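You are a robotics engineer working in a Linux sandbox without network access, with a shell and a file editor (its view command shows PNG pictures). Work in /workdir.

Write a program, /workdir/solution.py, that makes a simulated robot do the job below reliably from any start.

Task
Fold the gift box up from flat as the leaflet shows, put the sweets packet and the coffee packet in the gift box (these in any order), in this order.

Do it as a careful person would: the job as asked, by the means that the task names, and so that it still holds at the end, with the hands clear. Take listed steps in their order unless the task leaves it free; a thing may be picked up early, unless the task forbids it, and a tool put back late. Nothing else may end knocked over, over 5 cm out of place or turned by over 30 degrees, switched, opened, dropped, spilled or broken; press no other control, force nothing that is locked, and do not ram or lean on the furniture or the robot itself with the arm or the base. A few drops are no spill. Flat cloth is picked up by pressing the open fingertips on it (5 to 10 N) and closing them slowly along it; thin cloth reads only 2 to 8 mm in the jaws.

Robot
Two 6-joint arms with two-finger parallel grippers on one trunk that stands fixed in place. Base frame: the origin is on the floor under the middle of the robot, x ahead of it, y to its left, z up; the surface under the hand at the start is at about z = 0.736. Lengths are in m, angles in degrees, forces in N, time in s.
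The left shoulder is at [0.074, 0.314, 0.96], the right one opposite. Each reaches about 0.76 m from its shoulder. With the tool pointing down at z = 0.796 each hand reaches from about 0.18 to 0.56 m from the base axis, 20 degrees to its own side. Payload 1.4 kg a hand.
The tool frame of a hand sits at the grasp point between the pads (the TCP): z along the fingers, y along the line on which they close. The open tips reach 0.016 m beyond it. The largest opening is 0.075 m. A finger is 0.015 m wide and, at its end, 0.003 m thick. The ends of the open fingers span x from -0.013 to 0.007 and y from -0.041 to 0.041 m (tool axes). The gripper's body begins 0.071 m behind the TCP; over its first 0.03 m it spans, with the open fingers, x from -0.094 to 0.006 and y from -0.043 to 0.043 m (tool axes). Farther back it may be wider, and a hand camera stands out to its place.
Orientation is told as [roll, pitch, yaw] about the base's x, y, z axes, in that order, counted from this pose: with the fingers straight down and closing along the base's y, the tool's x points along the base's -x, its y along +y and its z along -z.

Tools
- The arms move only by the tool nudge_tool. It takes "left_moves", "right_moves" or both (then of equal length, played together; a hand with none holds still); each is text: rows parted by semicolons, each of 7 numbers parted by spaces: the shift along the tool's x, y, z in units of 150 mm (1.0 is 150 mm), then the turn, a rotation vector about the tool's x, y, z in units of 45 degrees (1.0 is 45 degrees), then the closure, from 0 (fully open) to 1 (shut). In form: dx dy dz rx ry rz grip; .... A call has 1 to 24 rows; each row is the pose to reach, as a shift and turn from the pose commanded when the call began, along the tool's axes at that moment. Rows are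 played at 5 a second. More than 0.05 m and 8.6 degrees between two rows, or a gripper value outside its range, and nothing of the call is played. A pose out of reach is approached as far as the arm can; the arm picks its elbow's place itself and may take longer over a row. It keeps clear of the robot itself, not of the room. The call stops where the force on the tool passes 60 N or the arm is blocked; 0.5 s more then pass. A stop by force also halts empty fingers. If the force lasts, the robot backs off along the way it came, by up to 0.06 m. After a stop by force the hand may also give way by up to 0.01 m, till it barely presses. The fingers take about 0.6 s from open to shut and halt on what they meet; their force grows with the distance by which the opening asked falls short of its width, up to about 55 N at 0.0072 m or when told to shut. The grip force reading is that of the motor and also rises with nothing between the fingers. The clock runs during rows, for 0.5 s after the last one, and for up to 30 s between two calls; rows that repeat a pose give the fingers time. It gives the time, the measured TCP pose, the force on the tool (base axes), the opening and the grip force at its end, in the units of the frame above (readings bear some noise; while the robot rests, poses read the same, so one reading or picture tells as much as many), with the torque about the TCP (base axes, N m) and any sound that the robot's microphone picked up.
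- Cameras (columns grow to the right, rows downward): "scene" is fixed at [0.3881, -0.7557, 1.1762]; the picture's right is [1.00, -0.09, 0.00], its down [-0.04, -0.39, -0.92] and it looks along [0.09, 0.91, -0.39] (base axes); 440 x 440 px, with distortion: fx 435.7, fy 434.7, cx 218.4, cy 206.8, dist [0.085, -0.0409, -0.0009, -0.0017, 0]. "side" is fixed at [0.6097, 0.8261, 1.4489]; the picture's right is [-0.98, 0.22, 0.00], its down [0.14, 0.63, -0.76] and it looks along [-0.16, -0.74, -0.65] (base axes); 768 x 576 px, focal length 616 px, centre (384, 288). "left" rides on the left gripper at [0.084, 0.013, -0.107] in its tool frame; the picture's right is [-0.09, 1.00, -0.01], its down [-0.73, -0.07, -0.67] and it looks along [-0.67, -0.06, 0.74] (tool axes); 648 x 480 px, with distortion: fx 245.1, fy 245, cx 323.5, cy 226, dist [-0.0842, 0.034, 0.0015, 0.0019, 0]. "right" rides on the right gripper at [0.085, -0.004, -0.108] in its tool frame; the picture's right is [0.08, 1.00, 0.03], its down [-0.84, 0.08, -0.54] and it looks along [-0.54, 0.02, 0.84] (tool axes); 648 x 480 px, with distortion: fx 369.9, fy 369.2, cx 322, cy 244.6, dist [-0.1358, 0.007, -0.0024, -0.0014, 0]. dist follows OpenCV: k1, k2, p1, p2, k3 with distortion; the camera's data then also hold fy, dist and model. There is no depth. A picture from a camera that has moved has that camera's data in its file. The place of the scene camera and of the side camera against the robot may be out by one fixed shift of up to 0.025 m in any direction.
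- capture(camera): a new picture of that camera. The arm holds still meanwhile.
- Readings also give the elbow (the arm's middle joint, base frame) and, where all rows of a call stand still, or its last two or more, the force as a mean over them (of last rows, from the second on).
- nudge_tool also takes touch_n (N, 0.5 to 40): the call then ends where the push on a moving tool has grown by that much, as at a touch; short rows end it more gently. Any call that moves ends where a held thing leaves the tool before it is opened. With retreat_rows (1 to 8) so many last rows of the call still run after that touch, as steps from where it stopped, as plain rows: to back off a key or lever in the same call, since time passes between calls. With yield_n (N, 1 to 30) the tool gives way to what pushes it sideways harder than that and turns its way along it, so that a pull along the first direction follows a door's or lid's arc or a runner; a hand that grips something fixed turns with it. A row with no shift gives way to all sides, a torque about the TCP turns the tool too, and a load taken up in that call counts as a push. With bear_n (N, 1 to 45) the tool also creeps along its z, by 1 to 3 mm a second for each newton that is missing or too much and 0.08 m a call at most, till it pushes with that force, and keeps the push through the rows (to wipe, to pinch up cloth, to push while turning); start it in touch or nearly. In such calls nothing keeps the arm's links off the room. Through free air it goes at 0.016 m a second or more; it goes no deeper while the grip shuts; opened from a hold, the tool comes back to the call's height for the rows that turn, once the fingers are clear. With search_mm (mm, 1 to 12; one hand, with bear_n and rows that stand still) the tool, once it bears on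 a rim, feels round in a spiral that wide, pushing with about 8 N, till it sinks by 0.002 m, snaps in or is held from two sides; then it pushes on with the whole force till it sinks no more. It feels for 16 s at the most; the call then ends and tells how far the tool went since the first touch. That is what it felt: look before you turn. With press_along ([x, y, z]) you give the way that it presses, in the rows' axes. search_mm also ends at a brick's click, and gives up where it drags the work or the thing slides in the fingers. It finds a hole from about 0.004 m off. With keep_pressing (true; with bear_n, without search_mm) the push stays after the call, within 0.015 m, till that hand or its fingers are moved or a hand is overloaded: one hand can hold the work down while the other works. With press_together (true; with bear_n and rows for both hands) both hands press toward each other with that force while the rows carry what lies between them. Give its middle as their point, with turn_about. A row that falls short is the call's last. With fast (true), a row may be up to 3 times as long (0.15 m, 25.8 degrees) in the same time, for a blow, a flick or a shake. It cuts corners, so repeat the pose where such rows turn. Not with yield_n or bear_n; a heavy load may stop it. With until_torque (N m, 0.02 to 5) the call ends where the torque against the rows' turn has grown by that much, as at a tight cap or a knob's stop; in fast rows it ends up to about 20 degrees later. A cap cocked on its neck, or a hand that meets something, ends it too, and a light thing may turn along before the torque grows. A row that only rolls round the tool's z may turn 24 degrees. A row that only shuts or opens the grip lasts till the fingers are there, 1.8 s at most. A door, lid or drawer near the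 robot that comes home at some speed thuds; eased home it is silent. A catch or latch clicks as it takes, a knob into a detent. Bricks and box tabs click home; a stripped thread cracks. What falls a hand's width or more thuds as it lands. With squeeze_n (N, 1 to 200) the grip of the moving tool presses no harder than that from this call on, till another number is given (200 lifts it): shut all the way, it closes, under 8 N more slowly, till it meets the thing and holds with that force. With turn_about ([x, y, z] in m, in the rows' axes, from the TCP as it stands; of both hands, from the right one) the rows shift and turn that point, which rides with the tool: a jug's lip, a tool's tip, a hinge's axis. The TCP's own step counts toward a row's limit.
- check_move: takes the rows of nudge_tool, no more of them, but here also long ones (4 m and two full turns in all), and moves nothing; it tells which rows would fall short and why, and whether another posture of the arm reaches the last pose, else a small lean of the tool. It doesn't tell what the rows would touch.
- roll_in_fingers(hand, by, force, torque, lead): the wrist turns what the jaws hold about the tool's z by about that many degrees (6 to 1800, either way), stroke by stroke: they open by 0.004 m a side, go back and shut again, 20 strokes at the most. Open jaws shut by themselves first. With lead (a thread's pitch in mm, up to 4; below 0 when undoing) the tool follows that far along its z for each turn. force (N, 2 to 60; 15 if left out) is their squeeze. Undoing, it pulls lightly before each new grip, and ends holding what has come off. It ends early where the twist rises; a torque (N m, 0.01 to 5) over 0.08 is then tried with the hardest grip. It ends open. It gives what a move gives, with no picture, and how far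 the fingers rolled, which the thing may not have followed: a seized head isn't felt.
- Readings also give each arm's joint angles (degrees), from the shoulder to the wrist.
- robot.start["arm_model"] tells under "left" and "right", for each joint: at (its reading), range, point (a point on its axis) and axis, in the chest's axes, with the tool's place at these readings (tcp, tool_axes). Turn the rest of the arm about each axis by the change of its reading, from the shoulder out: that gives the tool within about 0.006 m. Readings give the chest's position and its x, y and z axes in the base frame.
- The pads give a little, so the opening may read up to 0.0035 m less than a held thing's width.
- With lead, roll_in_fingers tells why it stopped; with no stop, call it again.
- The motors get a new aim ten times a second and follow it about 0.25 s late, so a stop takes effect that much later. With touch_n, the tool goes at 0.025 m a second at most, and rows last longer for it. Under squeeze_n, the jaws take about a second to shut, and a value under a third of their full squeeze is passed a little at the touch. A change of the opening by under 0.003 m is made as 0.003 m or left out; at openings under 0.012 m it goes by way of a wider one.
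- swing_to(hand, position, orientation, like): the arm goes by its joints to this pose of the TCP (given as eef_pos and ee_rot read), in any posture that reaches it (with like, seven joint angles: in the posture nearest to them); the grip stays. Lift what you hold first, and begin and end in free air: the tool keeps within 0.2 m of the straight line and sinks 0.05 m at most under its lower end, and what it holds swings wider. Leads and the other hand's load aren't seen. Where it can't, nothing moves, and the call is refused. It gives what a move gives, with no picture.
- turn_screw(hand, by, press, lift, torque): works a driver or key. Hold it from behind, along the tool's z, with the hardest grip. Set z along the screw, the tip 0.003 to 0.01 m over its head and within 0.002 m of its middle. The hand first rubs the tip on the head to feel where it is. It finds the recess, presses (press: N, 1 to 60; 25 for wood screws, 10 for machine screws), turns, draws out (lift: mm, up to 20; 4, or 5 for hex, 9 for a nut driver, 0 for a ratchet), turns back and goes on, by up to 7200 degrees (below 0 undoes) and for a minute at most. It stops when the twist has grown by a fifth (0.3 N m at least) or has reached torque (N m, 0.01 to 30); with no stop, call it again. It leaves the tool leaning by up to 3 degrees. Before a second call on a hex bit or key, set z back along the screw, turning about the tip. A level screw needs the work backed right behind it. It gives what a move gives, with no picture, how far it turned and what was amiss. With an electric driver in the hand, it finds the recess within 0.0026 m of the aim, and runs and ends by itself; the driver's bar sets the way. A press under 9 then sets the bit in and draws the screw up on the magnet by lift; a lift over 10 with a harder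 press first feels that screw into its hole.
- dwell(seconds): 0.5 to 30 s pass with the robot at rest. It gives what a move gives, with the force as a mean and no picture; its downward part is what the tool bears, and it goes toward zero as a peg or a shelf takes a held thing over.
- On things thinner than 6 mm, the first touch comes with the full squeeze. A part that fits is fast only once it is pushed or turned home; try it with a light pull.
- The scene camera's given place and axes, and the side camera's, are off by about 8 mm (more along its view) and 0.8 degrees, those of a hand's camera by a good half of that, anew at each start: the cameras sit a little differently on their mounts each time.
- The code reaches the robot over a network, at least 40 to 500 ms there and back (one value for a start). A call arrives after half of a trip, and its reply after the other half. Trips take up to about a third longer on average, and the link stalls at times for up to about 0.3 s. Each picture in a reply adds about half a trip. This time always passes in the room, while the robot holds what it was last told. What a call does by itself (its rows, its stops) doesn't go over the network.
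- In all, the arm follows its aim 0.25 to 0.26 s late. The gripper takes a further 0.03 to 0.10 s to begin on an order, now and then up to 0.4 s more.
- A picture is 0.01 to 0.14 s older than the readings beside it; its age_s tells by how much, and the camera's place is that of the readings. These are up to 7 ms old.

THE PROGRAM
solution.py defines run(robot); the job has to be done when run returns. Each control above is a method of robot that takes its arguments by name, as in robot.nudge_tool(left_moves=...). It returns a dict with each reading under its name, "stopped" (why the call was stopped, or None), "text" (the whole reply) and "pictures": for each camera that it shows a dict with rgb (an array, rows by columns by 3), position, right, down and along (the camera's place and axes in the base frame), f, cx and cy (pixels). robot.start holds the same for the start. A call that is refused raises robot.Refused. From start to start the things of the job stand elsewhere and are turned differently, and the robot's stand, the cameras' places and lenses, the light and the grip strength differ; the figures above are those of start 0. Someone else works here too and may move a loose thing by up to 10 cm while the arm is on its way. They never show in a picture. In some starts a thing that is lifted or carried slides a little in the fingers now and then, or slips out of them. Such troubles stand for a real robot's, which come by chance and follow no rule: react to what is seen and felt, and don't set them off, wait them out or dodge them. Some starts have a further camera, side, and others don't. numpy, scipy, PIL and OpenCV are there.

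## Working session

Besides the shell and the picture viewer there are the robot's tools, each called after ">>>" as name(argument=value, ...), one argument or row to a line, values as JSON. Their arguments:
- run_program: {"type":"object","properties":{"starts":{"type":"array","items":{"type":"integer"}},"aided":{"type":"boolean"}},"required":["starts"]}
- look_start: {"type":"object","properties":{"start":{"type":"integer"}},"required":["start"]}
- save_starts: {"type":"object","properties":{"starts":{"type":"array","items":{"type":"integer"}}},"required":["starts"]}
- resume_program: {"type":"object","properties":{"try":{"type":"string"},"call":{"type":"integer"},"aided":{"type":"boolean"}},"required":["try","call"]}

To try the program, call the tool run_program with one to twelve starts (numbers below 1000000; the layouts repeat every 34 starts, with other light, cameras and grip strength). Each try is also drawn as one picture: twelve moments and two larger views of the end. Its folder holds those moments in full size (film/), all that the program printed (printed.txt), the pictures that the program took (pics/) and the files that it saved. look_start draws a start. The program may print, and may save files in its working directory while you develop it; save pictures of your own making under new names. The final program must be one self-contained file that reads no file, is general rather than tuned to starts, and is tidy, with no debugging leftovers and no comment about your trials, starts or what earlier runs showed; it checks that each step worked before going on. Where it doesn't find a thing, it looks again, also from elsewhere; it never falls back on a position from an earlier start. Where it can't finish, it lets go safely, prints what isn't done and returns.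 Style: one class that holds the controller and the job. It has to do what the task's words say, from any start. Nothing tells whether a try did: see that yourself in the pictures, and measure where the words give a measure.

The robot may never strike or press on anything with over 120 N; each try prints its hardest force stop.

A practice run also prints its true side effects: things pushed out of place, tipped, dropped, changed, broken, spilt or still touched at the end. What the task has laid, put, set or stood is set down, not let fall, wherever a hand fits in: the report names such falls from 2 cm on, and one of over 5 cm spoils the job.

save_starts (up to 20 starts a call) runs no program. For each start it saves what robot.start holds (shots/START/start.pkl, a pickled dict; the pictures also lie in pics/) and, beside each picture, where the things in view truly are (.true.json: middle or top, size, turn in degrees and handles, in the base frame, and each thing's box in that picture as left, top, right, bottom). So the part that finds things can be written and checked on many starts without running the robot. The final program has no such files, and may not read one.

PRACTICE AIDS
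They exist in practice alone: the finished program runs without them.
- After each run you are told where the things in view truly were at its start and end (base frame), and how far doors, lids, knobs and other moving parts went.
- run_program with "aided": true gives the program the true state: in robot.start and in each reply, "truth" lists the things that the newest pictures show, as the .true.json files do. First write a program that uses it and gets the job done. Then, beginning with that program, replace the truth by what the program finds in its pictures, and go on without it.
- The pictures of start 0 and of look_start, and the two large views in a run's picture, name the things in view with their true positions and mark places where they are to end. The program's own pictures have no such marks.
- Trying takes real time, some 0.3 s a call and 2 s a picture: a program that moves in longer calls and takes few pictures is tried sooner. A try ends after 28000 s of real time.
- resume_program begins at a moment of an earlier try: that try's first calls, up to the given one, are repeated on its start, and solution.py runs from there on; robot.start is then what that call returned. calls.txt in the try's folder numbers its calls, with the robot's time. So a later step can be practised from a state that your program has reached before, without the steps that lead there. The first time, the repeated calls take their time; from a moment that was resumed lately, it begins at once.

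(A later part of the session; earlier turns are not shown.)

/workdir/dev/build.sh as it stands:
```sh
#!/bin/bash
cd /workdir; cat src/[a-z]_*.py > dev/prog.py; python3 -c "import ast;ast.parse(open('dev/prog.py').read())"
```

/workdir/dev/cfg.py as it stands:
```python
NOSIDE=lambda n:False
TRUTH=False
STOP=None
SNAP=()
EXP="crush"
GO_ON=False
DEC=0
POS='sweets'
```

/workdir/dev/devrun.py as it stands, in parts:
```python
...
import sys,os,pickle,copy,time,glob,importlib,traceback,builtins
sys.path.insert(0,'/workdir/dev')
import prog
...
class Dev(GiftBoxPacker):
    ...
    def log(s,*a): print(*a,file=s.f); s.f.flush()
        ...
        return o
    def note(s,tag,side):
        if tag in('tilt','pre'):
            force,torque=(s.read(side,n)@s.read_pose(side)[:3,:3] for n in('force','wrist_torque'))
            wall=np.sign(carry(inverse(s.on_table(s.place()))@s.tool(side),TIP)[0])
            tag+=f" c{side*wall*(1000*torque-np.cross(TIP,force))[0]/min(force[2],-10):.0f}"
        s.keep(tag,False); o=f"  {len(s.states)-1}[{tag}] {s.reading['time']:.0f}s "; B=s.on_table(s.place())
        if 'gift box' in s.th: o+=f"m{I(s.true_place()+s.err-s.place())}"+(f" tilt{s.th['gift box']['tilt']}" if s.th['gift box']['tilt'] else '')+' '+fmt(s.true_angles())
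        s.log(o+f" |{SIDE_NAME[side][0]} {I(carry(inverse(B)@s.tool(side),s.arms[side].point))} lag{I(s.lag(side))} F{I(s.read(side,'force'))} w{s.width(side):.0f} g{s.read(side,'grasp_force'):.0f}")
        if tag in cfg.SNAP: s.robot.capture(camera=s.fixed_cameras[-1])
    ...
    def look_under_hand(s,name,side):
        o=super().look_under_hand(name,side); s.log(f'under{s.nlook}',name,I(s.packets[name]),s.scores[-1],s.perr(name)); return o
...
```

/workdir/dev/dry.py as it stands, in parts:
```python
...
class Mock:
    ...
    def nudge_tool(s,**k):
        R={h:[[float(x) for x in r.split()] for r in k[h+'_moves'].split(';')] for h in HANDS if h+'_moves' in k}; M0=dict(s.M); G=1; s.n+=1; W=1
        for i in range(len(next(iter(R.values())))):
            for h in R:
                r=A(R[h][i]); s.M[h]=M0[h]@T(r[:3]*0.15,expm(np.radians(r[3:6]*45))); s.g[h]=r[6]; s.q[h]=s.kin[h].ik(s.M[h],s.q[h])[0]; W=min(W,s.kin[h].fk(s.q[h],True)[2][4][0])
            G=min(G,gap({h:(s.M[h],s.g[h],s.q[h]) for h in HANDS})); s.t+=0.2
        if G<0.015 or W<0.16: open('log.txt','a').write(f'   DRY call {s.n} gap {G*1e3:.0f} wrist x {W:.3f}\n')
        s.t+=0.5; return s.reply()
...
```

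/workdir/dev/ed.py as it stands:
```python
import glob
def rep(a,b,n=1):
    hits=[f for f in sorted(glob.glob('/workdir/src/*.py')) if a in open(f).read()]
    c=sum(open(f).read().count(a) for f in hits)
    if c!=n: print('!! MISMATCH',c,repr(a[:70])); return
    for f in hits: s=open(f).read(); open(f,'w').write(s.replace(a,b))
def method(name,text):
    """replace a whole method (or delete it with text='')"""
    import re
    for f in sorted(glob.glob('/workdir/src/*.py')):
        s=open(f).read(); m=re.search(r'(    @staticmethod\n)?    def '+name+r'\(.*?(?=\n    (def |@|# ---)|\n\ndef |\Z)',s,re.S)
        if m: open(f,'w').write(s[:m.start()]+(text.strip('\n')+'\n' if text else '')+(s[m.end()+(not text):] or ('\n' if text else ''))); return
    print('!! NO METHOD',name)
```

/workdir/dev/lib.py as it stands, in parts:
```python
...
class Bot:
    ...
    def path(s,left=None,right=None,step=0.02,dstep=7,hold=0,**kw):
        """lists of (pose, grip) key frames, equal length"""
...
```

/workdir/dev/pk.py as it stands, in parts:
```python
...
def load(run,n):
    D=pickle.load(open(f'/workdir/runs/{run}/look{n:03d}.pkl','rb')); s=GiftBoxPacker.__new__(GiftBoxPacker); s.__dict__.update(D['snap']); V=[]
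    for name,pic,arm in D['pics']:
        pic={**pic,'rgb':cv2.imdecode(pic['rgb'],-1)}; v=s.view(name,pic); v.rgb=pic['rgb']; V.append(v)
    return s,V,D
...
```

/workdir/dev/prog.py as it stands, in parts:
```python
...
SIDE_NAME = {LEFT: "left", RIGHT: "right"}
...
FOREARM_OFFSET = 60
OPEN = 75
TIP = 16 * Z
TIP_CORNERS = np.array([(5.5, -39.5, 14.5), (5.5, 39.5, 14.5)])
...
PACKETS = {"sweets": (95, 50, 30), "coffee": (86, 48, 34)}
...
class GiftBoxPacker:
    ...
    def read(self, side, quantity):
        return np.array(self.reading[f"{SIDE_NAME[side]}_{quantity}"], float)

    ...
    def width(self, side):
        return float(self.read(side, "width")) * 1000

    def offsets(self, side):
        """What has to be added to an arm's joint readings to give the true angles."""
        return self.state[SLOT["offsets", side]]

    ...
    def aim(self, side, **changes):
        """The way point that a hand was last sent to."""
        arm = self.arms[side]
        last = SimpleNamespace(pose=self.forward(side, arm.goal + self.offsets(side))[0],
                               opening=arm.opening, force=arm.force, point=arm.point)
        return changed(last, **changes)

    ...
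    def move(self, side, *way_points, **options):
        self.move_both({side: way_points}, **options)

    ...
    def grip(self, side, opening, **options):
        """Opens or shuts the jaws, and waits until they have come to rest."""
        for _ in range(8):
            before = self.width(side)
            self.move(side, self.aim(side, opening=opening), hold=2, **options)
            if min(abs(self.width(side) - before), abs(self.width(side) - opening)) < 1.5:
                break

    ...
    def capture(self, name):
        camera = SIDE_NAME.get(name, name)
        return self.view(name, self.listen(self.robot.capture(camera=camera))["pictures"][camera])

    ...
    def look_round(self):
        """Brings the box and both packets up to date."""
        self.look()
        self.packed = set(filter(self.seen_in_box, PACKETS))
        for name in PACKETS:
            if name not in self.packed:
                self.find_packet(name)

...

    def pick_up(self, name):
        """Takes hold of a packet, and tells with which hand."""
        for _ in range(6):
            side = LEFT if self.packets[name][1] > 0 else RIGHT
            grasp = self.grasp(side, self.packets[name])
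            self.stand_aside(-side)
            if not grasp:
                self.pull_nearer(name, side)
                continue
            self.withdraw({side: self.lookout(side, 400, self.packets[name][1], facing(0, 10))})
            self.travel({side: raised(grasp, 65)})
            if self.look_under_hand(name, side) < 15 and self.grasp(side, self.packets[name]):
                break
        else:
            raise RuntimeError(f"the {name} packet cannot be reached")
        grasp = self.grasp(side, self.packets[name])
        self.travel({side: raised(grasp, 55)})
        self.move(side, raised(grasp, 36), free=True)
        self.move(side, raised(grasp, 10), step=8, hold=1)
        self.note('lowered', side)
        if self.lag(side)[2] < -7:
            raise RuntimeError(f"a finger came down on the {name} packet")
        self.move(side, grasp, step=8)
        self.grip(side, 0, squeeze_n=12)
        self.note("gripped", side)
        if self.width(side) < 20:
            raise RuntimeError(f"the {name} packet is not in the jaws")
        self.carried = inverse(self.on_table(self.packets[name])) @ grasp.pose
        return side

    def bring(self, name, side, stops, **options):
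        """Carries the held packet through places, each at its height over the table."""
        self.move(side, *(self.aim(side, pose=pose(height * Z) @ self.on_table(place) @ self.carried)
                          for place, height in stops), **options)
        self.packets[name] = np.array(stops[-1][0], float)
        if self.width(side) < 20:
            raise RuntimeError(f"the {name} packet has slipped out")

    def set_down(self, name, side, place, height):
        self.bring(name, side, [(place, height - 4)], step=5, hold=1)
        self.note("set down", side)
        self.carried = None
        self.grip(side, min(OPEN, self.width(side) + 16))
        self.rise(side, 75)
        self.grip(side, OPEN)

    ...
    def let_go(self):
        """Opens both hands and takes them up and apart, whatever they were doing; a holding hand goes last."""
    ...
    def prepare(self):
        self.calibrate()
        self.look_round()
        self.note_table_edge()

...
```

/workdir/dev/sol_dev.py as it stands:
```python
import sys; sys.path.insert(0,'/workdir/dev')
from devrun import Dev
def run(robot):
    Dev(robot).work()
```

```bash
cd /workdir
cat > tmp/e.py <<'E'
import sys; sys.path.insert(0,'/workdir/dev')
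from ed import *
rep('''OPEN = 75
''','''OPEN, JAW_STRIDE = 75, 3
''')
rep('''    def offsets(self, side):''','''    def squeeze(self, side):
        return float(self.read(side, "grasp_force"))

    def offsets(self, side):''')
rep('''    def pick_up(self, name):''','''    def close_gently(self, name, side):
        """Shuts the jaws on a packet just enough to hold it.

        Any small order moves them by a whole stride, which can crush a light carton. So they
        feel their way: they open again between strides, and end a millimetre narrower each time.
        """
        narrowest, touches = 1.12 * PACKETS[name][1], 0
        for _ in range(70):
            closing = self.width(side) - JAW_STRIDE > narrowest - 1.5
            opening = self.width(side) - 1.3 if closing else narrowest - 1 + 2 * JAW_STRIDE
            self.move(side, self.aim(side, opening=opening), hold=2, squeeze_n=1)
            self.note("stride", side)
            narrowest = min(narrowest, self.width(side))
            touches += closing and self.squeeze(side) > 2.3
            if closing and (self.squeeze(side) > 4 or touches > 1):
                return
            if narrowest < 0.8 * PACKETS[name][1]:
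                break
        raise RuntimeError(f"the {name} packet is not in the jaws")

    def pick_up(self, name):''')
rep('''        self.grip(side, 0, squeeze_n=12)
        self.note("gripped", side)
        if self.width(side) < 20:
            raise RuntimeError(f"the {name} packet is not in the jaws")
''','''        self.close_gently(name, side)
        self.note("gripped", side)
''')
rep('''        if self.width(side) < 20:
            raise RuntimeError(f"the {name} packet has slipped out")''','''        self.note("brought", side)
        if self.squeeze(side) < 0.8:
            raise RuntimeError(f"the {name} packet has slipped out")''')
E
python3 tmp/e.py
python3 - <<'E'
s=open('/workdir/dev/devrun.py').read()
s=s.replace('''    def note(s,tag,side):
''','''    def note(s,tag,side):
        if tag=='stride':
            s.strides=getattr(s,'strides',[])+[f"{s.width(side):.1f}"+(f"@{s.squeeze(side):.1f}" if s.squeeze(side)>0.5 else '')]; return
        if tag=='gripped': s.log('STRIDES',len(s.strides),*s.strides[-13:],'W',[t['size'][1] for n,t in sorted(s.th.items()) if 'packet' in n]); s.strides=[]
''')
s=s.replace("g{s.read(side,'grasp_force'):.0f}\")","g{s.read(side,'grasp_force'):.1f}\")")
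open('/workdir/dev/devrun.py','w').write(s)
s=open('/workdir/dev/exp.py').read()
s+='''
def gentle(s):
    s.prepare()
    for name in PACKETS:
        for i in range(3):
            try:
                side=s.pick_up(name); H=SIDE_NAME[side]; p=s.packets[name].copy(); z0=s.th[name+' packet']['centre'][2]; o=f"{s.th[name+' packet']['size'][1]*1e3-s.width(side):.1f}@{s.squeeze(side)}"
                s.bring(name,side,[(p,10),(p+(0,side*60,0),10),(p+(0,side*60,0),78),(p,78)]); s.robot.capture(camera=H); t=s.th[name+' packet']
                s.log('LIFT',name,o,f"z{(t['centre'][2]-z0)*1e3:.0f} t{t['tilt']} g{s.squeeze(side)}")
                s.bring(name,side,[(p,12)],step=12)
                if i<2: s.set_down(name,side,p,0); s.look_under_hand(name,side)
                else: s.bring(name,side,[(p,-2)],step=5); s.let_go()
            except RuntimeError as e: s.log('LIFT',name,e); s.let_go(); s.look_round()
'''
open('/workdir/dev/exp.py','w').write(s)
E
sed -i 's/EXP="crush"/EXP="gentle"/' dev/cfg.py; grep -n "def squeeze\|\.squeeze\b" src/*.py; dev/build.sh; cp dev/sol_dev.py solution.py
```

```text
src/b_arms.py:107:    def squeeze(self, side):
src/d_setup.py:226:            touches += closing and self.squeeze(side) > 2.3
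src/d_setup.py:227:            if closing and (self.squeeze(side) > 4 or touches > 1):
src/d_setup.py:267:        if self.squeeze(side) < 0.8:
```

>>> run_program(
  starts=[97,99,90,22],
  aided=true,
)

```text
start 97: the program ran to its end; ended at 856 s after 543 calls; force stops 0; side effects: none; picture: runs/112_start97/film.png
truly, at the start (base frame, m): gift box middle [0.439, -0.029, 0.739], turned -73.0 degrees; sweets packet middle [0.351, 0.266, 0.753], turned 11.0 degrees; gift box inside top [0.443, -0.028, 0.74], turned -73.0 degrees; coffee packet middle [0.348, -0.41, 0.755], turned -43.0 degrees; gift box right front ear middle [0.389, -0.186, 0.739], turned to 0.0 degrees (shut 90.0, open 0.0); gift box right outer wall middle [0.48, -0.16, 0.739], turned to 0.0 degrees (shut 90.0, open 0.0); gift box front wall middle [0.348, -0.058, 0.739], turned to 0.0 degrees (shut 90.0, open 0.0); gift box right wall top middle [0.49, -0.191, 0.739], turned to 0.0 degrees (shut 90.0, open 0.0); gift box right inner wall middle [0.499, -0.222, 0.739], turned to 0.0 degrees (shut 90.0, open 0.0); gift box left front ear middle [0.309, 0.071, 0.739], turned to 0.0 degrees (shut 90.0, open 0.0); gift box left wall top middle [0.388, 0.133, 0.739], turned to 0.0 degrees (shut 90.0, open 0.0); gift box left outer wall middle [0.398, 0.102, 0.739], turned to 0.0 degrees (shut 90.0, open 0.0); gift box left inner wall middle [0.379, 0.163, 0.739], turned to 0.0 degrees (shut 90.0, open 0.0); gift box right back ear middle [0.569, -0.129, 0.739], turned to 0.0 degrees (shut 90.0, open 0.0); gift box back wall middle [0.53, -0.001, 0.739], turned to 0.0 degrees (shut 90.0, open 0.0); gift box left back ear middle [0.489, 0.128, 0.739], turned to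 0.0 degrees (shut 90.0, open 0.0)
truly, at the end (base frame, m): gift box middle [0.439, -0.029, 0.739], turned -73.0 degrees; sweets packet middle [0.351, 0.262, 0.753], turned 11.0 degrees; gift box inside top [0.443, -0.028, 0.74], turned -73.0 degrees; coffee packet middle [0.351, -0.407, 0.755], turned -43.0 degrees; gift box left inner wall middle [0.379, 0.163, 0.739], turned to 0.0 degrees (shut 90.0, open 0.0); gift box right inner wall middle [0.499, -0.222, 0.739], turned to 0.0 degrees (shut 90.0, open 0.0); gift box right wall top middle [0.49, -0.191, 0.739], turned to 0.0 degrees (shut 90.0, open 0.0); gift box left wall top middle [0.388, 0.133, 0.739], turned to 0.0 degrees (shut 90.0, open 0.0); gift box right front ear middle [0.389, -0.186, 0.739], turned to 0.0 degrees (shut 90.0, open 0.0); gift box left back ear middle [0.489, 0.128, 0.739], turned to 0.0 degrees (shut 90.0, open 0.0); gift box right outer wall middle [0.48, -0.16, 0.739], turned to 0.0 degrees (shut 90.0, open 0.0); gift box left outer wall middle [0.398, 0.102, 0.739], turned to 0.0 degrees (shut 90.0, open 0.0); gift box right back ear middle [0.569, -0.129, 0.739], turned to 0.0 degrees (shut 90.0, open 0.0); gift box left front ear middle [0.309, 0.071, 0.739], turned to 0.0 degrees (shut 90.0, open 0.0); leaflet middle [0.679, -0.265, 0.87], turned -109.0 degrees; gift box front wall middle [0.348, -0.058, 0.739], turned to 0.0 degrees (shut 90.0, open 0.0)
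truly, parts that move: gift box right front ear turns from 90 (shut) to 0 (open) degrees: 0 at the start, 0 to 0 on the way, 0 at the end; gift box right outer wall turns from 90 (shut) to 0 (open) degrees: 0 at the start, 0 to 0 on the way, 0 at the end; gift box front wall turns from 90 (shut) to 0 (open) degrees: 0 at the start, 0 to 0 on the way, 0 at the end; gift box right wall top turns from 90 (shut) to 0 (open) degrees: 0 at the start, 0 to 0 on the way, 0 at the end; gift box right inner wall turns from 90 (shut) to 0 (open) degrees: 0 at the start, 0 to 0 on the way, 0 at the end; gift box left front ear turns from 90 (shut) to 0 (open) degrees: 0 at the start, 0 to 0 on the way, 0 at the end; gift box left wall top turns from 90 (shut) to 0 (open) degrees: 0 at the start, 0 to 0 on the way, 0 at the end; gift box left outer wall turns from 90 (shut) to 0 (open) degrees: 0 at the start, 0 to 0 on the way, 0 at the end

start 99: the program ran to its end; ended at 813 s after 558 calls; force stops 0; side effects: none; picture: runs/112_start99/film.png
truly, at the start (base frame, m): gift box middle [0.435, -0.21, 0.751], turned -27.0 degrees; sweets packet middle [0.596, 0.13, 0.765], turned 97.0 degrees; gift box inside top [0.437, -0.206, 0.753], turned -27.0 degrees; coffee packet middle [0.409, -0.509, 0.768], turned -1.0 degrees; gift box left front ear middle [0.272, -0.233, 0.751], turned to 0.0 degrees (shut 90.0, open 0.0); gift box front wall middle [0.392, -0.295, 0.751], turned to 0.0 degrees (shut 90.0, open 0.0); gift box right front ear middle [0.513, -0.354, 0.751], turned to 0.0 degrees (shut 90.0, open 0.0); gift box left outer wall middle [0.312, -0.148, 0.751], turned to 0.0 degrees (shut 90.0, open 0.0)
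truly, at the end (base frame, m): gift box middle [0.435, -0.21, 0.751], turned -27.0 degrees; sweets packet middle [0.463, 0.172, 0.765], turned 98.0 degrees; gift box inside top [0.437, -0.206, 0.753], turned -27.0 degrees; coffee packet middle [0.408, -0.507, 0.768], turned -3.0 degrees; gift box front wall middle [0.392, -0.295, 0.751], turned to 0.0 degrees (shut 90.0, open 0.0); gift box right front ear middle [0.513, -0.354, 0.751], turned to 0.0 degrees (shut 90.0, open 0.0); gift box right outer wall middle [0.558, -0.271, 0.751], turned to 0.0 degrees (shut 90.0, open 0.0); gift box right wall top middle [0.587, -0.286, 0.751], turned to 0.0 degrees (shut 90.0, open 0.0); gift box left back ear middle [0.357, -0.065, 0.751], turned to 0.0 degrees (shut 90.0, open 0.0); gift box right inner wall middle [0.615, -0.3, 0.751], turned to 0.0 degrees (shut 90.0, open 0.0); gift box left front ear middle [0.272, -0.233, 0.751], turned to 0.0 degrees (shut 90.0, open 0.0); gift box back wall middle [0.478, -0.124, 0.751], turned to 0.0 degrees (shut 90.0, open 0.0); gift box right back ear middle [0.598, -0.186, 0.751], turned to 0.0 degrees (shut 90.0, open 0.0); gift box left outer wall middle [0.312, -0.148, 0.751], turned to 0.0 degrees (shut 90.0, open 0.0); gift box left wall top middle [0.283, -0.133, 0.751], turned to 0.0 degrees (shut 90.0, open 0.0); gift box left inner wall middle [0.255, -0.119, 0.751], turned to 0.0 degrees (shut 90.0, open 0.0)
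truly, parts that move: gift box left front ear turns from 90 (shut) to 0 (open) degrees: 0 at the start, 0 to 0 on the way, 0 at the end; gift box front wall turns from 90 (shut) to 0 (open) degrees: 0 at the start, 0 to 0 on the way, 0 at the end; gift box right front ear turns from 90 (shut) to 0 (open) degrees: 0 at the start, 0 to 0 on the way, 0 at the end; gift box left outer wall turns from 90 (shut) to 0 (open) degrees: 0 at the start, 0 to 0 on the way, 0 at the end; gift box left back ear turns from 90 (shut) to 0 (open) degrees: 0 at the start, 0 to 0 on the way, 0 at the end; gift box left wall top turns from 90 (shut) to 0 (open) degrees: 0 at the start, 0 to 0 on the way, 0 at the end; gift box back wall turns from 90 (shut) to 0 (open) degrees: 0 at the start, 0 to 0 on the way, 0 at the end; gift box right outer wall turns from 90 (shut) to 0 (open) degrees: 0 at the start, 0 to 0 on the way, 0 at the end

start 90: the program ran to its end; ended at 787 s after 601 calls; force stops 0; side effects: none; picture: runs/112_start90/film.png
truly, at the start (base frame, m): gift box middle [0.367, -0.139, 0.747], turned -86.0 degrees; sweets packet middle [0.348, 0.305, 0.76], turned -14.0 degrees; gift box inside top [0.371, -0.139, 0.748], turned -86.0 degrees; coffee packet middle [0.245, -0.373, 0.762], turned -18.0 degrees; gift box left front ear middle [0.263, -0.011, 0.747], turned to 0.0 degrees (shut 90.0, open 0.0); gift box left inner wall middle [0.353, 0.062, 0.747], turned to 0.0 degrees (shut 90.0, open 0.0); gift box left wall top middle [0.355, 0.031, 0.747], turned to 0.0 degrees (shut 90.0, open 0.0); gift box left outer wall middle [0.357, -0.002, 0.747], turned to 0.0 degrees (shut 90.0, open 0.0); gift box right front ear middle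 [0.282, -0.28, 0.747], turned to 0.0 degrees (shut 90.0, open 0.0); gift box left back ear middle [0.452, 0.002, 0.747], turned to 0.0 degrees (shut 90.0, open 0.0); gift box front wall middle [0.271, -0.145, 0.747], turned to 0.0 degrees (shut 90.0, open 0.0); gift box right outer wall middle [0.376, -0.276, 0.747], turned to 0.0 degrees (shut 90.0, open 0.0); gift box right wall top middle [0.378, -0.308, 0.747], turned to 0.0 degrees (shut 90.0, open 0.0); gift box right inner wall middle [0.38, -0.34, 0.747], turned to 0.0 degrees (shut 90.0, open 0.0); gift box right back ear middle [0.47, -0.267, 0.747], turned to 0.0 degrees (shut 90.0, open 0.0); gift box back wall middle [0.462, -0.132, 0.747], turned to 0.0 degrees (shut 90.0, open 0.0)
truly, at the end (base frame, m): gift box middle [0.367, -0.139, 0.747], turned -86.0 degrees; sweets packet middle [0.426, 0.34, 0.76], turned -14.0 degrees; gift box inside top [0.371, -0.139, 0.748], turned -86.0 degrees; coffee packet middle [0.243, -0.376, 0.762], turned -19.0 degrees; gift box right front ear middle [0.282, -0.28, 0.747], turned to 0.0 degrees (shut 90.0, open 0.0); gift box front wall middle [0.271, -0.145, 0.747], turned to 0.0 degrees (shut 90.0, open 0.0); gift box right outer wall middle [0.376, -0.276, 0.747], turned to 0.0 degrees (shut 90.0, open 0.0); gift box right wall top middle [0.378, -0.308, 0.747], turned to 0.0 degrees (shut 90.0, open 0.0); gift box right inner wall middle [0.38, -0.34, 0.747], turned to 0.0 degrees (shut 90.0, open 0.0); gift box left inner wall middle [0.353, 0.062, 0.747], turned to 0.0 degrees (shut 90.0, open 0.0); gift box right back ear middle [0.47, -0.267, 0.747], turned to 0.0 degrees (shut 90.0, open 0.0); gift box left front ear middle [0.263, -0.011, 0.747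], turned to 0.0 degrees (shut 90.0, open 0.0); gift box left wall top middle [0.355, 0.031, 0.747], turned to 0.0 degrees (shut 90.0, open 0.0); gift box back wall middle [0.462, -0.132, 0.747], turned to 0.0 degrees (shut 90.0, open 0.0); gift box left outer wall middle [0.357, -0.002, 0.747], turned to 0.0 degrees (shut 90.0, open 0.0); gift box left back ear middle [0.452, 0.002, 0.747], turned to 0.0 degrees (shut 90.0, open 0.0)
truly, parts that move: gift box left front ear turns from 90 (shut) to 0 (open) degrees: 0 at the start, 0 to 0 on the way, 0 at the end; gift box left inner wall turns from 90 (shut) to 0 (open) degrees: 0 at the start, 0 to 0 on the way, 0 at the end; gift box left wall top turns from 90 (shut) to 0 (open) degrees: 0 at the start, 0 to 0 on the way, 0 at the end; gift box left outer wall turns from 90 (shut) to 0 (open) degrees: 0 at the start, 0 to 0 on the way, 0 at the end; gift box right front ear turns from 90 (shut) to 0 (open) degrees: 0 at the start, 0 to 0 on the way, 0 at the end; gift box left back ear turns from 90 (shut) to 0 (open) degrees: 0 at the start, 0 to 0 on the way, 0 at the end; gift box front wall turns from 90 (shut) to 0 (open) degrees: 0 at the start, 0 to 0 on the way, 0 at the end; gift box right outer wall turns from 90 (shut) to 0 (open) degrees: 0 at the start, 0 to 0 on the way, 0 at the end

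start 22: the program ran to its end; ended at 784 s after 531 calls; force stops 0; side effects: none; picture: runs/112_start22/film.png
truly, at the start (base frame, m): gift box middle [0.367, -0.139, 0.747], turned -86.0 degrees; sweets packet middle [0.348, 0.305, 0.76], turned -14.0 degrees; gift box inside top [0.371, -0.139, 0.748], turned -86.0 degrees; coffee packet middle [0.245, -0.373, 0.762], turned -18.0 degrees; gift box right front ear middle [0.282, -0.28, 0.747], turned to 0.0 degrees (shut 90.0, open 0.0); gift box left front ear middle [0.263, -0.011, 0.747], turned to 0.0 degrees (shut 90.0, open 0.0); gift box right outer wall middle [0.376, -0.276, 0.747], turned to 0.0 degrees (shut 90.0, open 0.0); gift box left wall top middle [0.355, 0.031, 0.747], turned to 0.0 degrees (shut 90.0, open 0.0); gift box left inner wall middle [0.353, 0.062, 0.747], turned to 0.0 degrees (shut 90.0, open 0.0); gift box right wall top middle [0.378, -0.308, 0.747], turned to 0.0 degrees (shut 90.0, open 0.0); gift box left outer wall middle [0.357, -0.002, 0.747], turned to 0.0 degrees (shut 90.0, open 0.0); gift box front wall middle [0.271, -0.145, 0.747], turned to 0.0 degrees (shut 90.0, open 0.0); gift box right inner wall middle [0.38, -0.34, 0.747], turned to 0.0 degrees (shut 90.0, open 0.0); gift box right back ear middle [0.47, -0.267, 0.747], turned to 0.0 degrees (shut 90.0, open 0.0); gift box left back ear middle [0.452, 0.002, 0.747], turned to 0.0 degrees (shut 90.0, open 0.0); gift box back wall middle [0.462, -0.132, 0.747], turned to 0.0 degrees (shut 90.0, open 0.0)
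truly, at the end (base frame, m): gift box middle [0.367, -0.139, 0.747], turned -86.0 degrees; sweets packet middle [0.348, 0.306, 0.76], turned -13.0 degrees; gift box inside top [0.371, -0.139, 0.748], turned -86.0 degrees; coffee packet middle [0.245, -0.377, 0.762], turned -19.0 degrees; gift box right front ear middle [0.282, -0.28, 0.747], turned to 0.0 degrees (shut 90.0, open 0.0); gift box right inner wall middle [0.38, -0.34, 0.747], turned to 0.0 degrees (shut 90.0, open 0.0); gift box right wall top middle [0.378, -0.308, 0.747], turned to 0.0 degrees (shut 90.0, open 0.0); gift box right outer wall middle [0.376, -0.276, 0.747], turned to 0.0 degrees (shut 90.0, open 0.0); gift box front wall middle [0.271, -0.145, 0.747], turned to 0.0 degrees (shut 90.0, open 0.0); gift box right back ear middle [0.47, -0.267, 0.747], turned to 0.0 degrees (shut 90.0, open 0.0); gift box left inner wall middle [0.353, 0.062, 0.747], turned to 0.0 degrees (shut 90.0, open 0.0); gift box back wall middle [0.462, -0.132, 0.747], turned to 0.0 degrees (shut 90.0, open 0.0); gift box left wall top middle [0.355, 0.031, 0.747], turned to 0.0 degrees (shut 90.0, open 0.0); gift box left front ear middle [0.263, -0.011, 0.747], turned to 0.0 degrees (shut 90.0, open 0.0); gift box left outer wall middle [0.357, -0.002, 0.747], turned to 0.0 degrees (shut 90.0, open 0.0); gift box left back ear middle [0.452, 0.002, 0.747], turned to 0.0 degrees (shut 90.0, open 0.0)
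truly, parts that move: gift box right front ear turns from 90 (shut) to 0 (open) degrees: 0 at the start, 0 to 0 on the way, 0 at the end; gift box left front ear turns from 90 (shut) to 0 (open) degrees: 0 at the start, 0 to 0 on the way, 0 at the end; gift box right outer wall turns from 90 (shut) to 0 (open) degrees: 0 at the start, 0 to 0 on the way, 0 at the end; gift box left wall top turns from 90 (shut) to 0 (open) degrees: 0 at the start, 0 to 0 on the way, 0 at the end; gift box left inner wall turns from 90 (shut) to 0 (open) degrees: 0 at the start, 0 to 0 on the way, 0 at the end; gift box right wall top turns from 90 (shut) to 0 (open) degrees: 0 at the start, 0 to 0 on the way, 0 at the end; gift box left outer wall turns from 90 (shut) to 0 (open) degrees: 0 at the start, 0 to 0 on the way, 0 at the end; gift box front wall turns from 90 (shut) to 0 (open) degrees: 0 at the start, 0 to 0 on the way, 0 at the end
```

```bash
cd /workdir; for r in runs/112_*; do echo $r; grep -E "LIFT|STRIDES|!!" $r/log.txt | cut -c1-170; done
```

```text
runs/112_start22
LIFT sweets the sweets packet is not in the jaws
LIFT sweets the sweets packet is not in the jaws
LIFT sweets the sweets packet is not in the jaws
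LIFT coffee the coffee packet is not in the jaws
LIFT coffee the coffee packet is not in the jaws
STRIDES 409 53.1 51.8 56.0 53.1 53.1 53.1 49.6 54.7 51.8 48.6 53.8 50.9 48.3@7.7 W [0.049, 0.046]
LIFT coffee 0.7@7.7 z76 t1 g7.8
runs/112_start90
LIFT sweets the sweets packet is not in the jaws
LIFT sweets the sweets packet is not in the jaws
LIFT sweets the sweets packet is not in the jaws
LIFT coffee the coffee packet is not in the jaws
LIFT coffee the coffee packet is not in the jaws
LIFT coffee the coffee packet is not in the jaws
runs/112_start97
LIFT sweets the sweets packet is not in the jaws
LIFT sweets the sweets packet is not in the jaws
LIFT sweets the sweets packet is not in the jaws
LIFT coffee the coffee packet is not in the jaws
LIFT coffee the coffee packet is not in the jaws
LIFT coffee the coffee packet is not in the jaws
runs/112_start99
LIFT sweets the sweets packet is not in the jaws
LIFT sweets the sweets packet is not in the jaws
LIFT sweets the sweets packet is not in the jaws
LIFT coffee the coffee packet is not in the jaws
LIFT coffee the coffee packet is not in the jaws
LIFT coffee the coffee packet is not in the jaws
```

```bash
cd /workdir; cat > tmp/st.py <<'E'
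import pickle,sys
sys.path.insert(0,'/workdir/dev')
f=open(f'runs/{sys.argv[1]}/states.pkl','rb'); best=[]
while 1:
    try: d=pickle.load(f)
    except EOFError: break
    if len(d.get('strides',[]))>len(best): best=d['strides']
import itertools
print(*[k+(f'x{n}' if (n:=len(list(g)))>1 else '') for k,g in itertools.groupby(best)])
E
python3 tmp/st.py 112_start22 | cut -c1-1200; python3 tmp/st.py 112_start97 | cut -c1-600
```

```text
72.0 71.0 70.1 69.1 67.8 66.9 65.9 65.0 64.0 63.0 62.1 61.1 60.2 58.9 57.9 55.0 60.2 58.9 57.9 55.0 60.2 58.9 57.9 57.0 54.1 58.9 57.9 57.0 56.0 55.0 58.9 57.9 57.0 56.0 55.0 58.9 57.9 57.0 56.0 55.0 58.9 57.9 57.0 56.0 55.0 58.9 57.9 57.0 56.0 55.0 58.9 57.9 57.0 56.0 55.0 58.9 57.9 57.0 56.0 55.0 58.9 57.9 57.0 56.0 55.0 58.9 57.9 57.0 56.0 55.0 72.0 71.0 70.1 69.1 67.8 66.9 65.9 65.0 64.0 63.0 60.2 58.9 57.9 57.0 61.1 60.2 58.9 56.0 61.1 60.2 58.9 57.9 57.0 61.1 60.2 58.9 56.0 61.1 60.2 58.9 57.9 57.0 61.1 60.2 58.9 57.9 57.0 61.1 60.2 58.9 57.9 57.0 61.1 60.2 58.9 57.9 57.0 61.1 60.2 58.9 57.9 57.0 61.1 60.2 58.9 57.9 57.0 61.1 60.2 58.9 57.9 57.0 61.1 60.2 57.0 61.1 60.2 58.9 57.9 57.0 71.0 70.1 69.1 67.8 66.9 64.0 63.0 62.1 61.1 60.2 58.9 57.9 57.0 61.1 60.2 58.9 57.9 57.0 61.1 57.9 57.0 61.1 57.9 57.0 61.1 60.2 58.9 57.9 57.0 61.1 57.9 57.0 61.1 60.2 58.9 57.9 57.0 61.1 60.2 58.9 57.9 57.0 61.1 60.2 58.9 57.9 57.0 61.1 60.2 58.9 57.9 57.0 61.1 60.2 58.9 57.9 57.0 61.1 60.2 58.9 57.9 57.0 61.1 60.2 58.9 57.9 57.0 61.1 60.2 58.9 72.0 71.0 67.8 66.9 65.9 65.0 62.1 61.1 60.2 58.9 57.9 57.0 56.0 55.0 58.9 57.9 57.0 56.0 55.0 58.9 56.0 55.0 58.9 57.9 57.0 56.0 55.0 58.9 57.9 57.0 
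72.0 71.0 69.9 69.1 68.0 67.0 65.9 65.1 64.7 61.5 60.7 57.5 60.5 59.4 58.6 57.5 60.5 59.4 58.6 57.5 60.5 59.4 58.6 57.5 60.5 59.4 58.6 57.5 60.5 57.5 60.5 59.4 58.6 57.5 60.5 59.4 58.6 57.5 60.7 59.6 58.6 57.5 60.7 59.6 58.6 57.5 60.7 59.6 58.6 57.5 60.7 59.6 58.6 57.5 60.7 57.5 60.7 59.6 58.6 57.5 60.7 59.6 58.6 57.5 60.7 59.6 58.6 57.5 60.7 59.6 70.6 69.5 68.7 67.6 66.6 65.5 64.7 63.6 62.6 61.5 60.7 59.6 58.6 55.6 60.7 59.6 58.6 57.8 56.7 60.7 59.6 58.8 57.8 56.7 60.7 59.6 58.8 57.8 56.7 60.7 59.6 58.8 57.8 56.7 60.7 59.6 58.8 57.8 56.7 60.7 59.6 58.8 57.8 56.7 60.7 59.6 58.8 57.8 56.7 60.7 
```

```bash
cd /workdir; cat > tmp/gt4.py <<'E'
def run(robot):
    R=[robot.start]; sg=[1]; T=[0]
    def w(H): return R[0][H+'_width']*1e3
    def g(H): return R[0][H+'_grasp_force']
    def go(H,a,n=2,**k):
        O='left' if H=='right' else 'right'; t=R[0]['time']
        row=f"0 0 0 0 0 0 {1-a/75:.5f}"; m={H+'_moves':';'.join([row]*max(n,1))}
        if n==0: sg[0]*=-1; m[O+'_moves']=f"0 0 {0.02*sg[0]} 0 0 0 0"
        r=R[0]=robot.nudge_tool(**m,**k); T[0]=r['time']-t
        return 'S'*bool(r['stopped'])+'CRACK'*('crack' in r['text'])
    test(go,w,g,T)
E
cat > solution.py <<'E'
def test(go,w,g,T):
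    H='left'
    for sq,d in (1,1.3),(1,0.6),(1,2),(1,3),(200,1.3),(200,3):
        go(H,62,1,squeeze_n=200); go(H,62,2); o=[]
        for i in range(7):
            w0=w(H); s=[]
            for j in range(3):
                go(H,w0-d,0,squeeze_n=sq); s.append(f"{w0-w(H):.1f}")
            o.append('/'.join(s))
        print(sq,d,*o,round(T[0],2))
E
cat tmp/gt4.py >> solution.py
```

```text
(no output)
```

>>> resume_program(
  try="107_start22",
  call=97,
)

```text
start 22: the program ran to its end; ended at 295 s after 138 calls; force stops 0; side effects: none; picture: runs/113_start22/film.png
truly, at the start (base frame, m): gift box middle [0.367, -0.139, 0.747], turned -86.0 degrees; sweets packet middle [0.348, 0.305, 0.76], turned -14.0 degrees; gift box inside top [0.371, -0.139, 0.748], turned -86.0 degrees; coffee packet middle [0.245, -0.373, 0.762], turned -18.0 degrees; gift box right front ear middle [0.282, -0.28, 0.747], turned to 0.0 degrees (shut 90.0, open 0.0); gift box left front ear middle [0.263, -0.011, 0.747], turned to 0.0 degrees (shut 90.0, open 0.0); gift box right outer wall middle [0.376, -0.276, 0.747], turned to 0.0 degrees (shut 90.0, open 0.0); gift box left wall top middle [0.355, 0.031, 0.747], turned to 0.0 degrees (shut 90.0, open 0.0); gift box left inner wall middle [0.353, 0.062, 0.747], turned to 0.0 degrees (shut 90.0, open 0.0); gift box right wall top middle [0.378, -0.308, 0.747], turned to 0.0 degrees (shut 90.0, open 0.0); gift box left outer wall middle [0.357, -0.002, 0.747], turned to 0.0 degrees (shut 90.0, open 0.0); gift box front wall middle [0.271, -0.145, 0.747], turned to 0.0 degrees (shut 90.0, open 0.0); gift box right inner wall middle [0.38, -0.34, 0.747], turned to 0.0 degrees (shut 90.0, open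 0.0); gift box right back ear middle [0.47, -0.267, 0.747], turned to 0.0 degrees (shut 90.0, open 0.0); gift box left back ear middle [0.452, 0.002, 0.747], turned to 0.0 degrees (shut 90.0, open 0.0); gift box back wall middle [0.462, -0.132, 0.747], turned to 0.0 degrees (shut 90.0, open 0.0)
truly, at the end (base frame, m): gift box middle [0.367, -0.139, 0.747], turned -86.0 degrees; sweets packet middle [0.346, 0.308, 0.76], turned -15.0 degrees; gift box inside top [0.371, -0.139, 0.748], turned -86.0 degrees; coffee packet middle [0.194, -0.455, 0.762], turned -19.0 degrees; gift box right front ear middle [0.282, -0.28, 0.747], turned to 0.0 degrees (shut 90.0, open 0.0); gift box right inner wall middle [0.38, -0.34, 0.747], turned to 0.0 degrees (shut 90.0, open 0.0); gift box right wall top middle [0.378, -0.308, 0.747], turned to 0.0 degrees (shut 90.0, open 0.0); gift box right outer wall middle [0.376, -0.276, 0.747], turned to 0.0 degrees (shut 90.0, open 0.0); gift box front wall middle [0.271, -0.145, 0.747], turned to 0.0 degrees (shut 90.0, open 0.0); gift box right back ear middle [0.47, -0.267, 0.747], turned to 0.0 degrees (shut 90.0, open 0.0); gift box left inner wall middle [0.353, 0.062, 0.747], turned to 0.0 degrees (shut 90.0, open 0.0); gift box left wall top middle [0.355, 0.031, 0.747], turned to 0.0 degrees (shut 90.0, open 0.0); gift box left outer wall middle [0.357, -0.002, 0.747], turned to 0.0 degrees (shut 90.0, open 0.0); gift box left back ear middle [0.452, 0.002, 0.747], turned to 0.0 degrees (shut 90.0, open 0.0); gift box back wall middle [0.462, -0.132, 0.747], turned to 0.0 degrees (shut 90.0, open 0.0); gift box left front ear middle [0.263, -0.011, 0.747], turned to 0.0 degrees (shut 90.0, open 0.0)
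truly, parts that move: gift box right front ear turns from 90 (shut) to 0 (open) degrees: 0 at the start, 0 to 0 on the way, 0 at the end; gift box left front ear turns from 90 (shut) to 0 (open) degrees: 0 at the start, 0 to 0 on the way, 0 at the end; gift box right outer wall turns from 90 (shut) to 0 (open) degrees: 0 at the start, 0 to 0 on the way, 0 at the end; gift box left wall top turns from 90 (shut) to 0 (open) degrees: 0 at the start, 0 to 0 on the way, 0 at the end; gift box left inner wall turns from 90 (shut) to 0 (open) degrees: 0 at the start, 0 to 0 on the way, 0 at the end; gift box right wall top turns from 90 (shut) to 0 (open) degrees: 0 at the start, 0 to 0 on the way, 0 at the end; gift box left outer wall turns from 90 (shut) to 0 (open) degrees: 0 at the start, 0 to 0 on the way, 0 at the end; gift box front wall turns from 90 (shut) to 0 (open) degrees: 0 at the start, 0 to 0 on the way, 0 at the end
1 1.3 1.0/1.0/1.0 0.9/0.9/0.9 1.3/1.3/1.3 1.0/1.0/1.0 2.9/2.9/2.9 3.2/3.2/3.2 0.9/0.9/0.9 1.0
1 0.6 0.0/0.0/0.0 0.0/0.0/0.0 0.0/0.0/0.0 0.0/0.0/0.0 0.0/0.0/0.0 0.0/0.0/0.0 0.0/0.0/0.0 1.0
1 2 3.2/3.2/3.2 3.9/4.2/1.3 2.9/2.9/2.9 1.9/0.9/4.1 2.9/2.9/2.9 2.9/2.9/2.9 3.2/3.2/3.2 0.9
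1 3 3.2/3.2/3.2 2.9/2.9/2.9 3.9/3.9/3.9 3.2/3.2/3.2 3.8/3.8/3.8 4.2/4.2/4.2 2.8/2.8/2.8 0.9
200 1.3 0.0/0.0/0.0 0.0/0.0/0.0 0.0/0.0/0.0 0.0/0.0/0.0 0.0/0.0/0.0 0.0/0.0/0.0 0.0/0.0/0.0 0.9
200 3 3.2/3.2/3.2 2.9/2.9/2.9 2.9/2.9/2.9 3.2/3.2/3.2 2.9/2.9/2.9 2.9/2.9/2.9 3.2/3.2/3.2 1.0
```

```bash
cd /workdir; cat > solution.py <<'E'
def test(go,w,g,T):
    H='right'
    for rep in range(5):
        reach,touches,o=53.8-0.3*rep,0,[]
        go(H,75,1,squeeze_n=200)
        for i in range(60):
            width=w(H); probing=1.5<width-reach<3.5
            a=width-1.3 if probing else reach+2 if width>reach+2 else reach+5
            if probing: reach=width-3
            e=go(H,a,3,squeeze_n=1); o.append(('p' if probing else '')+f"{w(H):.1f}"+(f"@{g(H)}" if g(H)>0.4 else '')+e)
            touches+=probing and g(H)>2.3
            if g(H)>4 or touches>1: break
        print(*o)
E
cat tmp/gt4.py >> solution.py
```

```text
(no output)
```

>>> resume_program(
  try="091_start97",
  call=394,
)

```text
start 97: the program ran to its end; ended at 1052 s after 219 calls; force stops 0; side effects: gift sweets broken; gift coffee broken; gift coffee is still touched; picture: runs/114_start97/film.png
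truly, at the start (base frame, m): gift box middle [0.439, -0.029, 0.739], turned -73.0 degrees; sweets packet middle [0.351, 0.266, 0.753], turned 11.0 degrees; gift box inside top [0.443, -0.028, 0.74], turned -73.0 degrees; coffee packet middle [0.348, -0.41, 0.755], turned -43.0 degrees; gift box right front ear middle [0.389, -0.186, 0.739], turned to 0.0 degrees (shut 90.0, open 0.0); gift box right outer wall middle [0.48, -0.16, 0.739], turned to 0.0 degrees (shut 90.0, open 0.0); gift box front wall middle [0.348, -0.058, 0.739], turned to 0.0 degrees (shut 90.0, open 0.0); gift box right wall top middle [0.49, -0.191, 0.739], turned to 0.0 degrees (shut 90.0, open 0.0); gift box right inner wall middle [0.499, -0.222, 0.739], turned to 0.0 degrees (shut 90.0, open 0.0); gift box left front ear middle [0.309, 0.071, 0.739], turned to 0.0 degrees (shut 90.0, open 0.0); gift box left wall top middle [0.388, 0.133, 0.739], turned to 0.0 degrees (shut 90.0, open 0.0); gift box left outer wall middle [0.398, 0.102, 0.739], turned to 0.0 degrees (shut 90.0, open 0.0); gift box left inner wall middle [0.379, 0.163, 0.739], turned to 0.0 degrees (shut 90.0, open 0.0); gift box right back ear middle [0.569, -0.129, 0.739], turned to 0.0 degrees (shut 90.0, open 0.0); gift box back wall middle [0.53, -0.001, 0.739], turned to 0.0 degrees (shut 90.0, open 0.0); gift box left back ear middle [0.489, 0.128, 0.739], turned to 0.0 degrees (shut 90.0, open 0.0)
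truly, at the end (base frame, m): gift box middle [0.405, 0.005, 0.739], turned -89.0 degrees; sweets packet middle [0.398, 0.051, 0.756], turned 1.0 degrees; gift box inside top [0.409, 0.005, 0.74], turned -89.0 degrees; coffee packet middle [0.351, -0.407, 0.755], turned -44.0 degrees; gift box left wall top middle [0.404, 0.111, 0.797], turned to 94.7 degrees (shut 90.0, open 0.0); gift box left outer wall middle [0.404, 0.114, 0.768], turned to 89.5 degrees (shut 90.0, open 0.0); gift box right wall top middle [0.406, -0.1, 0.797], turned to 85.1 degrees (shut 90.0, open 0.0); gift box right inner wall middle [0.406, -0.096, 0.769], turned to 94.2 degrees (shut 90.0, open 0.0); leaflet middle [0.679, -0.265, 0.87], turned -109.0 degrees; gift box front wall middle [0.338, 0.005, 0.768], turned to 89.4 degrees (shut 90.0, open 0.0); gift box back wall middle [0.472, 0.006, 0.768], turned to 89.4 degrees (shut 90.0, open 0.0)
truly, parts that move: gift box right front ear turns from 90 (shut) to 0 (open) degrees: 0 at the start, 0 to 0 on the way, 0 at the end; gift box right outer wall turns from 90 (shut) to 0 (open) degrees: 0 at the start, 0 to 0 on the way, 0 at the end; gift box front wall turns from 90 (shut) to 0 (open) degrees: 0 at the start, 0 to 89.4 on the way, 89.4 at the end; gift box right wall top turns from 90 (shut) to 0 (open) degrees: 0 at the start, 0 to 85.1 on the way, 85.1 at the end; gift box right inner wall turns from 90 (shut) to 0 (open) degrees: 0 at the start, 0 to 94.2 on the way, 94.2 at the end; gift box left front ear turns from 90 (shut) to 0 (open) degrees: 0 at the start, 0 to 0 on the way, 0 at the end; gift box left wall top turns from 90 (shut) to 0 (open) degrees: 0 at the start, 0 to 94.7 on the way, 94.7 at the end; gift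 box left outer wall turns from 90 (shut) to 0 (open) degrees: 0 at the start, 0 to 89.5 on the way, 89.5 at the end
53.6 59.2 55.2 59.2 55.2 59.2 56.3 p55.2 p52.3 57.1 54.2 p51.2 56.3 53.1 p50.2 55.2 52.3 p51.2 p48.3 53.3 49.3 53.3 50.4 p46.8 52.9 48.9 52.9 50.0 p49.1 p46.2@0.5 51.2 48.3 p45.6@2.0 50.6 46.6 50.6 47.7 p45.4@3.4 49.3 46.2 49.3 46.4 p45.6@1.4 p45.6@1.1 p45.6@1.1 p45.6@1.0 p45.6@1.0 p45.6@0.7 p45.6@0.8 p45.6@1.8 p45.6@0.9 p45.6@0.9 p45.6@0.5 p45.6@1.0 p45.6@1.4 p45.6@1.0 p45.6@0.7 p45.6@1.1 p45.6@1.3 p45.6@1.1
53.6 59.6 55.6 p52.5 57.5 54.6 p51.7 56.7 53.6 p50.6 55.6 51.7 55.6 52.5 p49.6 54.6 51.7 p48.3 54.2 51.2 p48.3 53.1 49.1 53.1 50.2 p47.3 52.3 49.1 p48.3 p45.6 50.6 47.7 p44.9@2.6 50.0 47.0 p44.7@4.2
53.8 58.8 55.6 p52.7 57.8 54.6 p53.8 p50.6 55.6 52.7 p49.8 54.6 50.6 54.6 51.7 p48.7 53.8 50.6 p47.7 52.7 48.7 52.7 49.8 p46.6 51.7 48.5 p45.8 50.6 47.7 p45.1@1.8 50.2 47.0 p44.1@5.0
54.0 58.0 55.0 p52.1 56.9 54.0 p51.0 56.1 52.9 p52.1 p48.9 54.0 51.0 p50.0 p47.0 52.1 48.9 p46.0 51.0 48.1 p45.1@1.4 50.2 47.0 p44.5@2.2 48.5 44.7@1.6 48.7 44.9@0.8 48.9 46.0 p43.9@5.5
54.0 58.0 54.8 p51.9 56.9 52.9 56.9 54.0 p50.8 55.9 52.9 p50.0 54.8 50.8 54.8 51.9 p48.9 54.0 50.8 p50.0 p46.8 51.9 47.9 51.9 48.9 p46.0 50.8 47.9 p45.1 50.2 47.0 p44.5@2.6 48.5 45.6 p44.1CRACK 48.1 44.9 p42.0 47.0 44.1 p43.0 p42.0 p39.1 44.1 40.9 p38.0 43.0 39.1 43.0 39.9 p37.4@2.2 42.4 39.5 p37.2@3.9
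```

```bash
cd /workdir; cat > solution.py <<'E'
def test(go,w,g,T):
    H='right'; last=50.5
    for rep in range(22):
        reach,touches,o=last+2+0.37*(rep%3),0,[]
        go(H,62,1,squeeze_n=200)
        for i in range(60):
            width=w(H); probing=1.6<width-reach<2.7
            a=width-1.1 if probing else reach+2 if width>reach+4.4 else reach+5
            e=go(H,a,3,squeeze_n=1)
            if probing or e or g(H)>0.5: o.append((f'{width:.1f}p' if probing else '')+f"{w(H):.1f}"+(f"@{g(H)}" if g(H)>0.4 else '')+e)
            reach=min(reach,w(H))
            touches+=probing and g(H)>2
            if g(H)>3 or touches>1: break
        last=w(H); e=go(H,a,0)+go(H,a,12)
        print(i,*o[-3:],'|',f"{w(H):.1f}@{g(H)}{e}")
E
cat tmp/gt4.py >> solution.py
```

```text
(no output)
```

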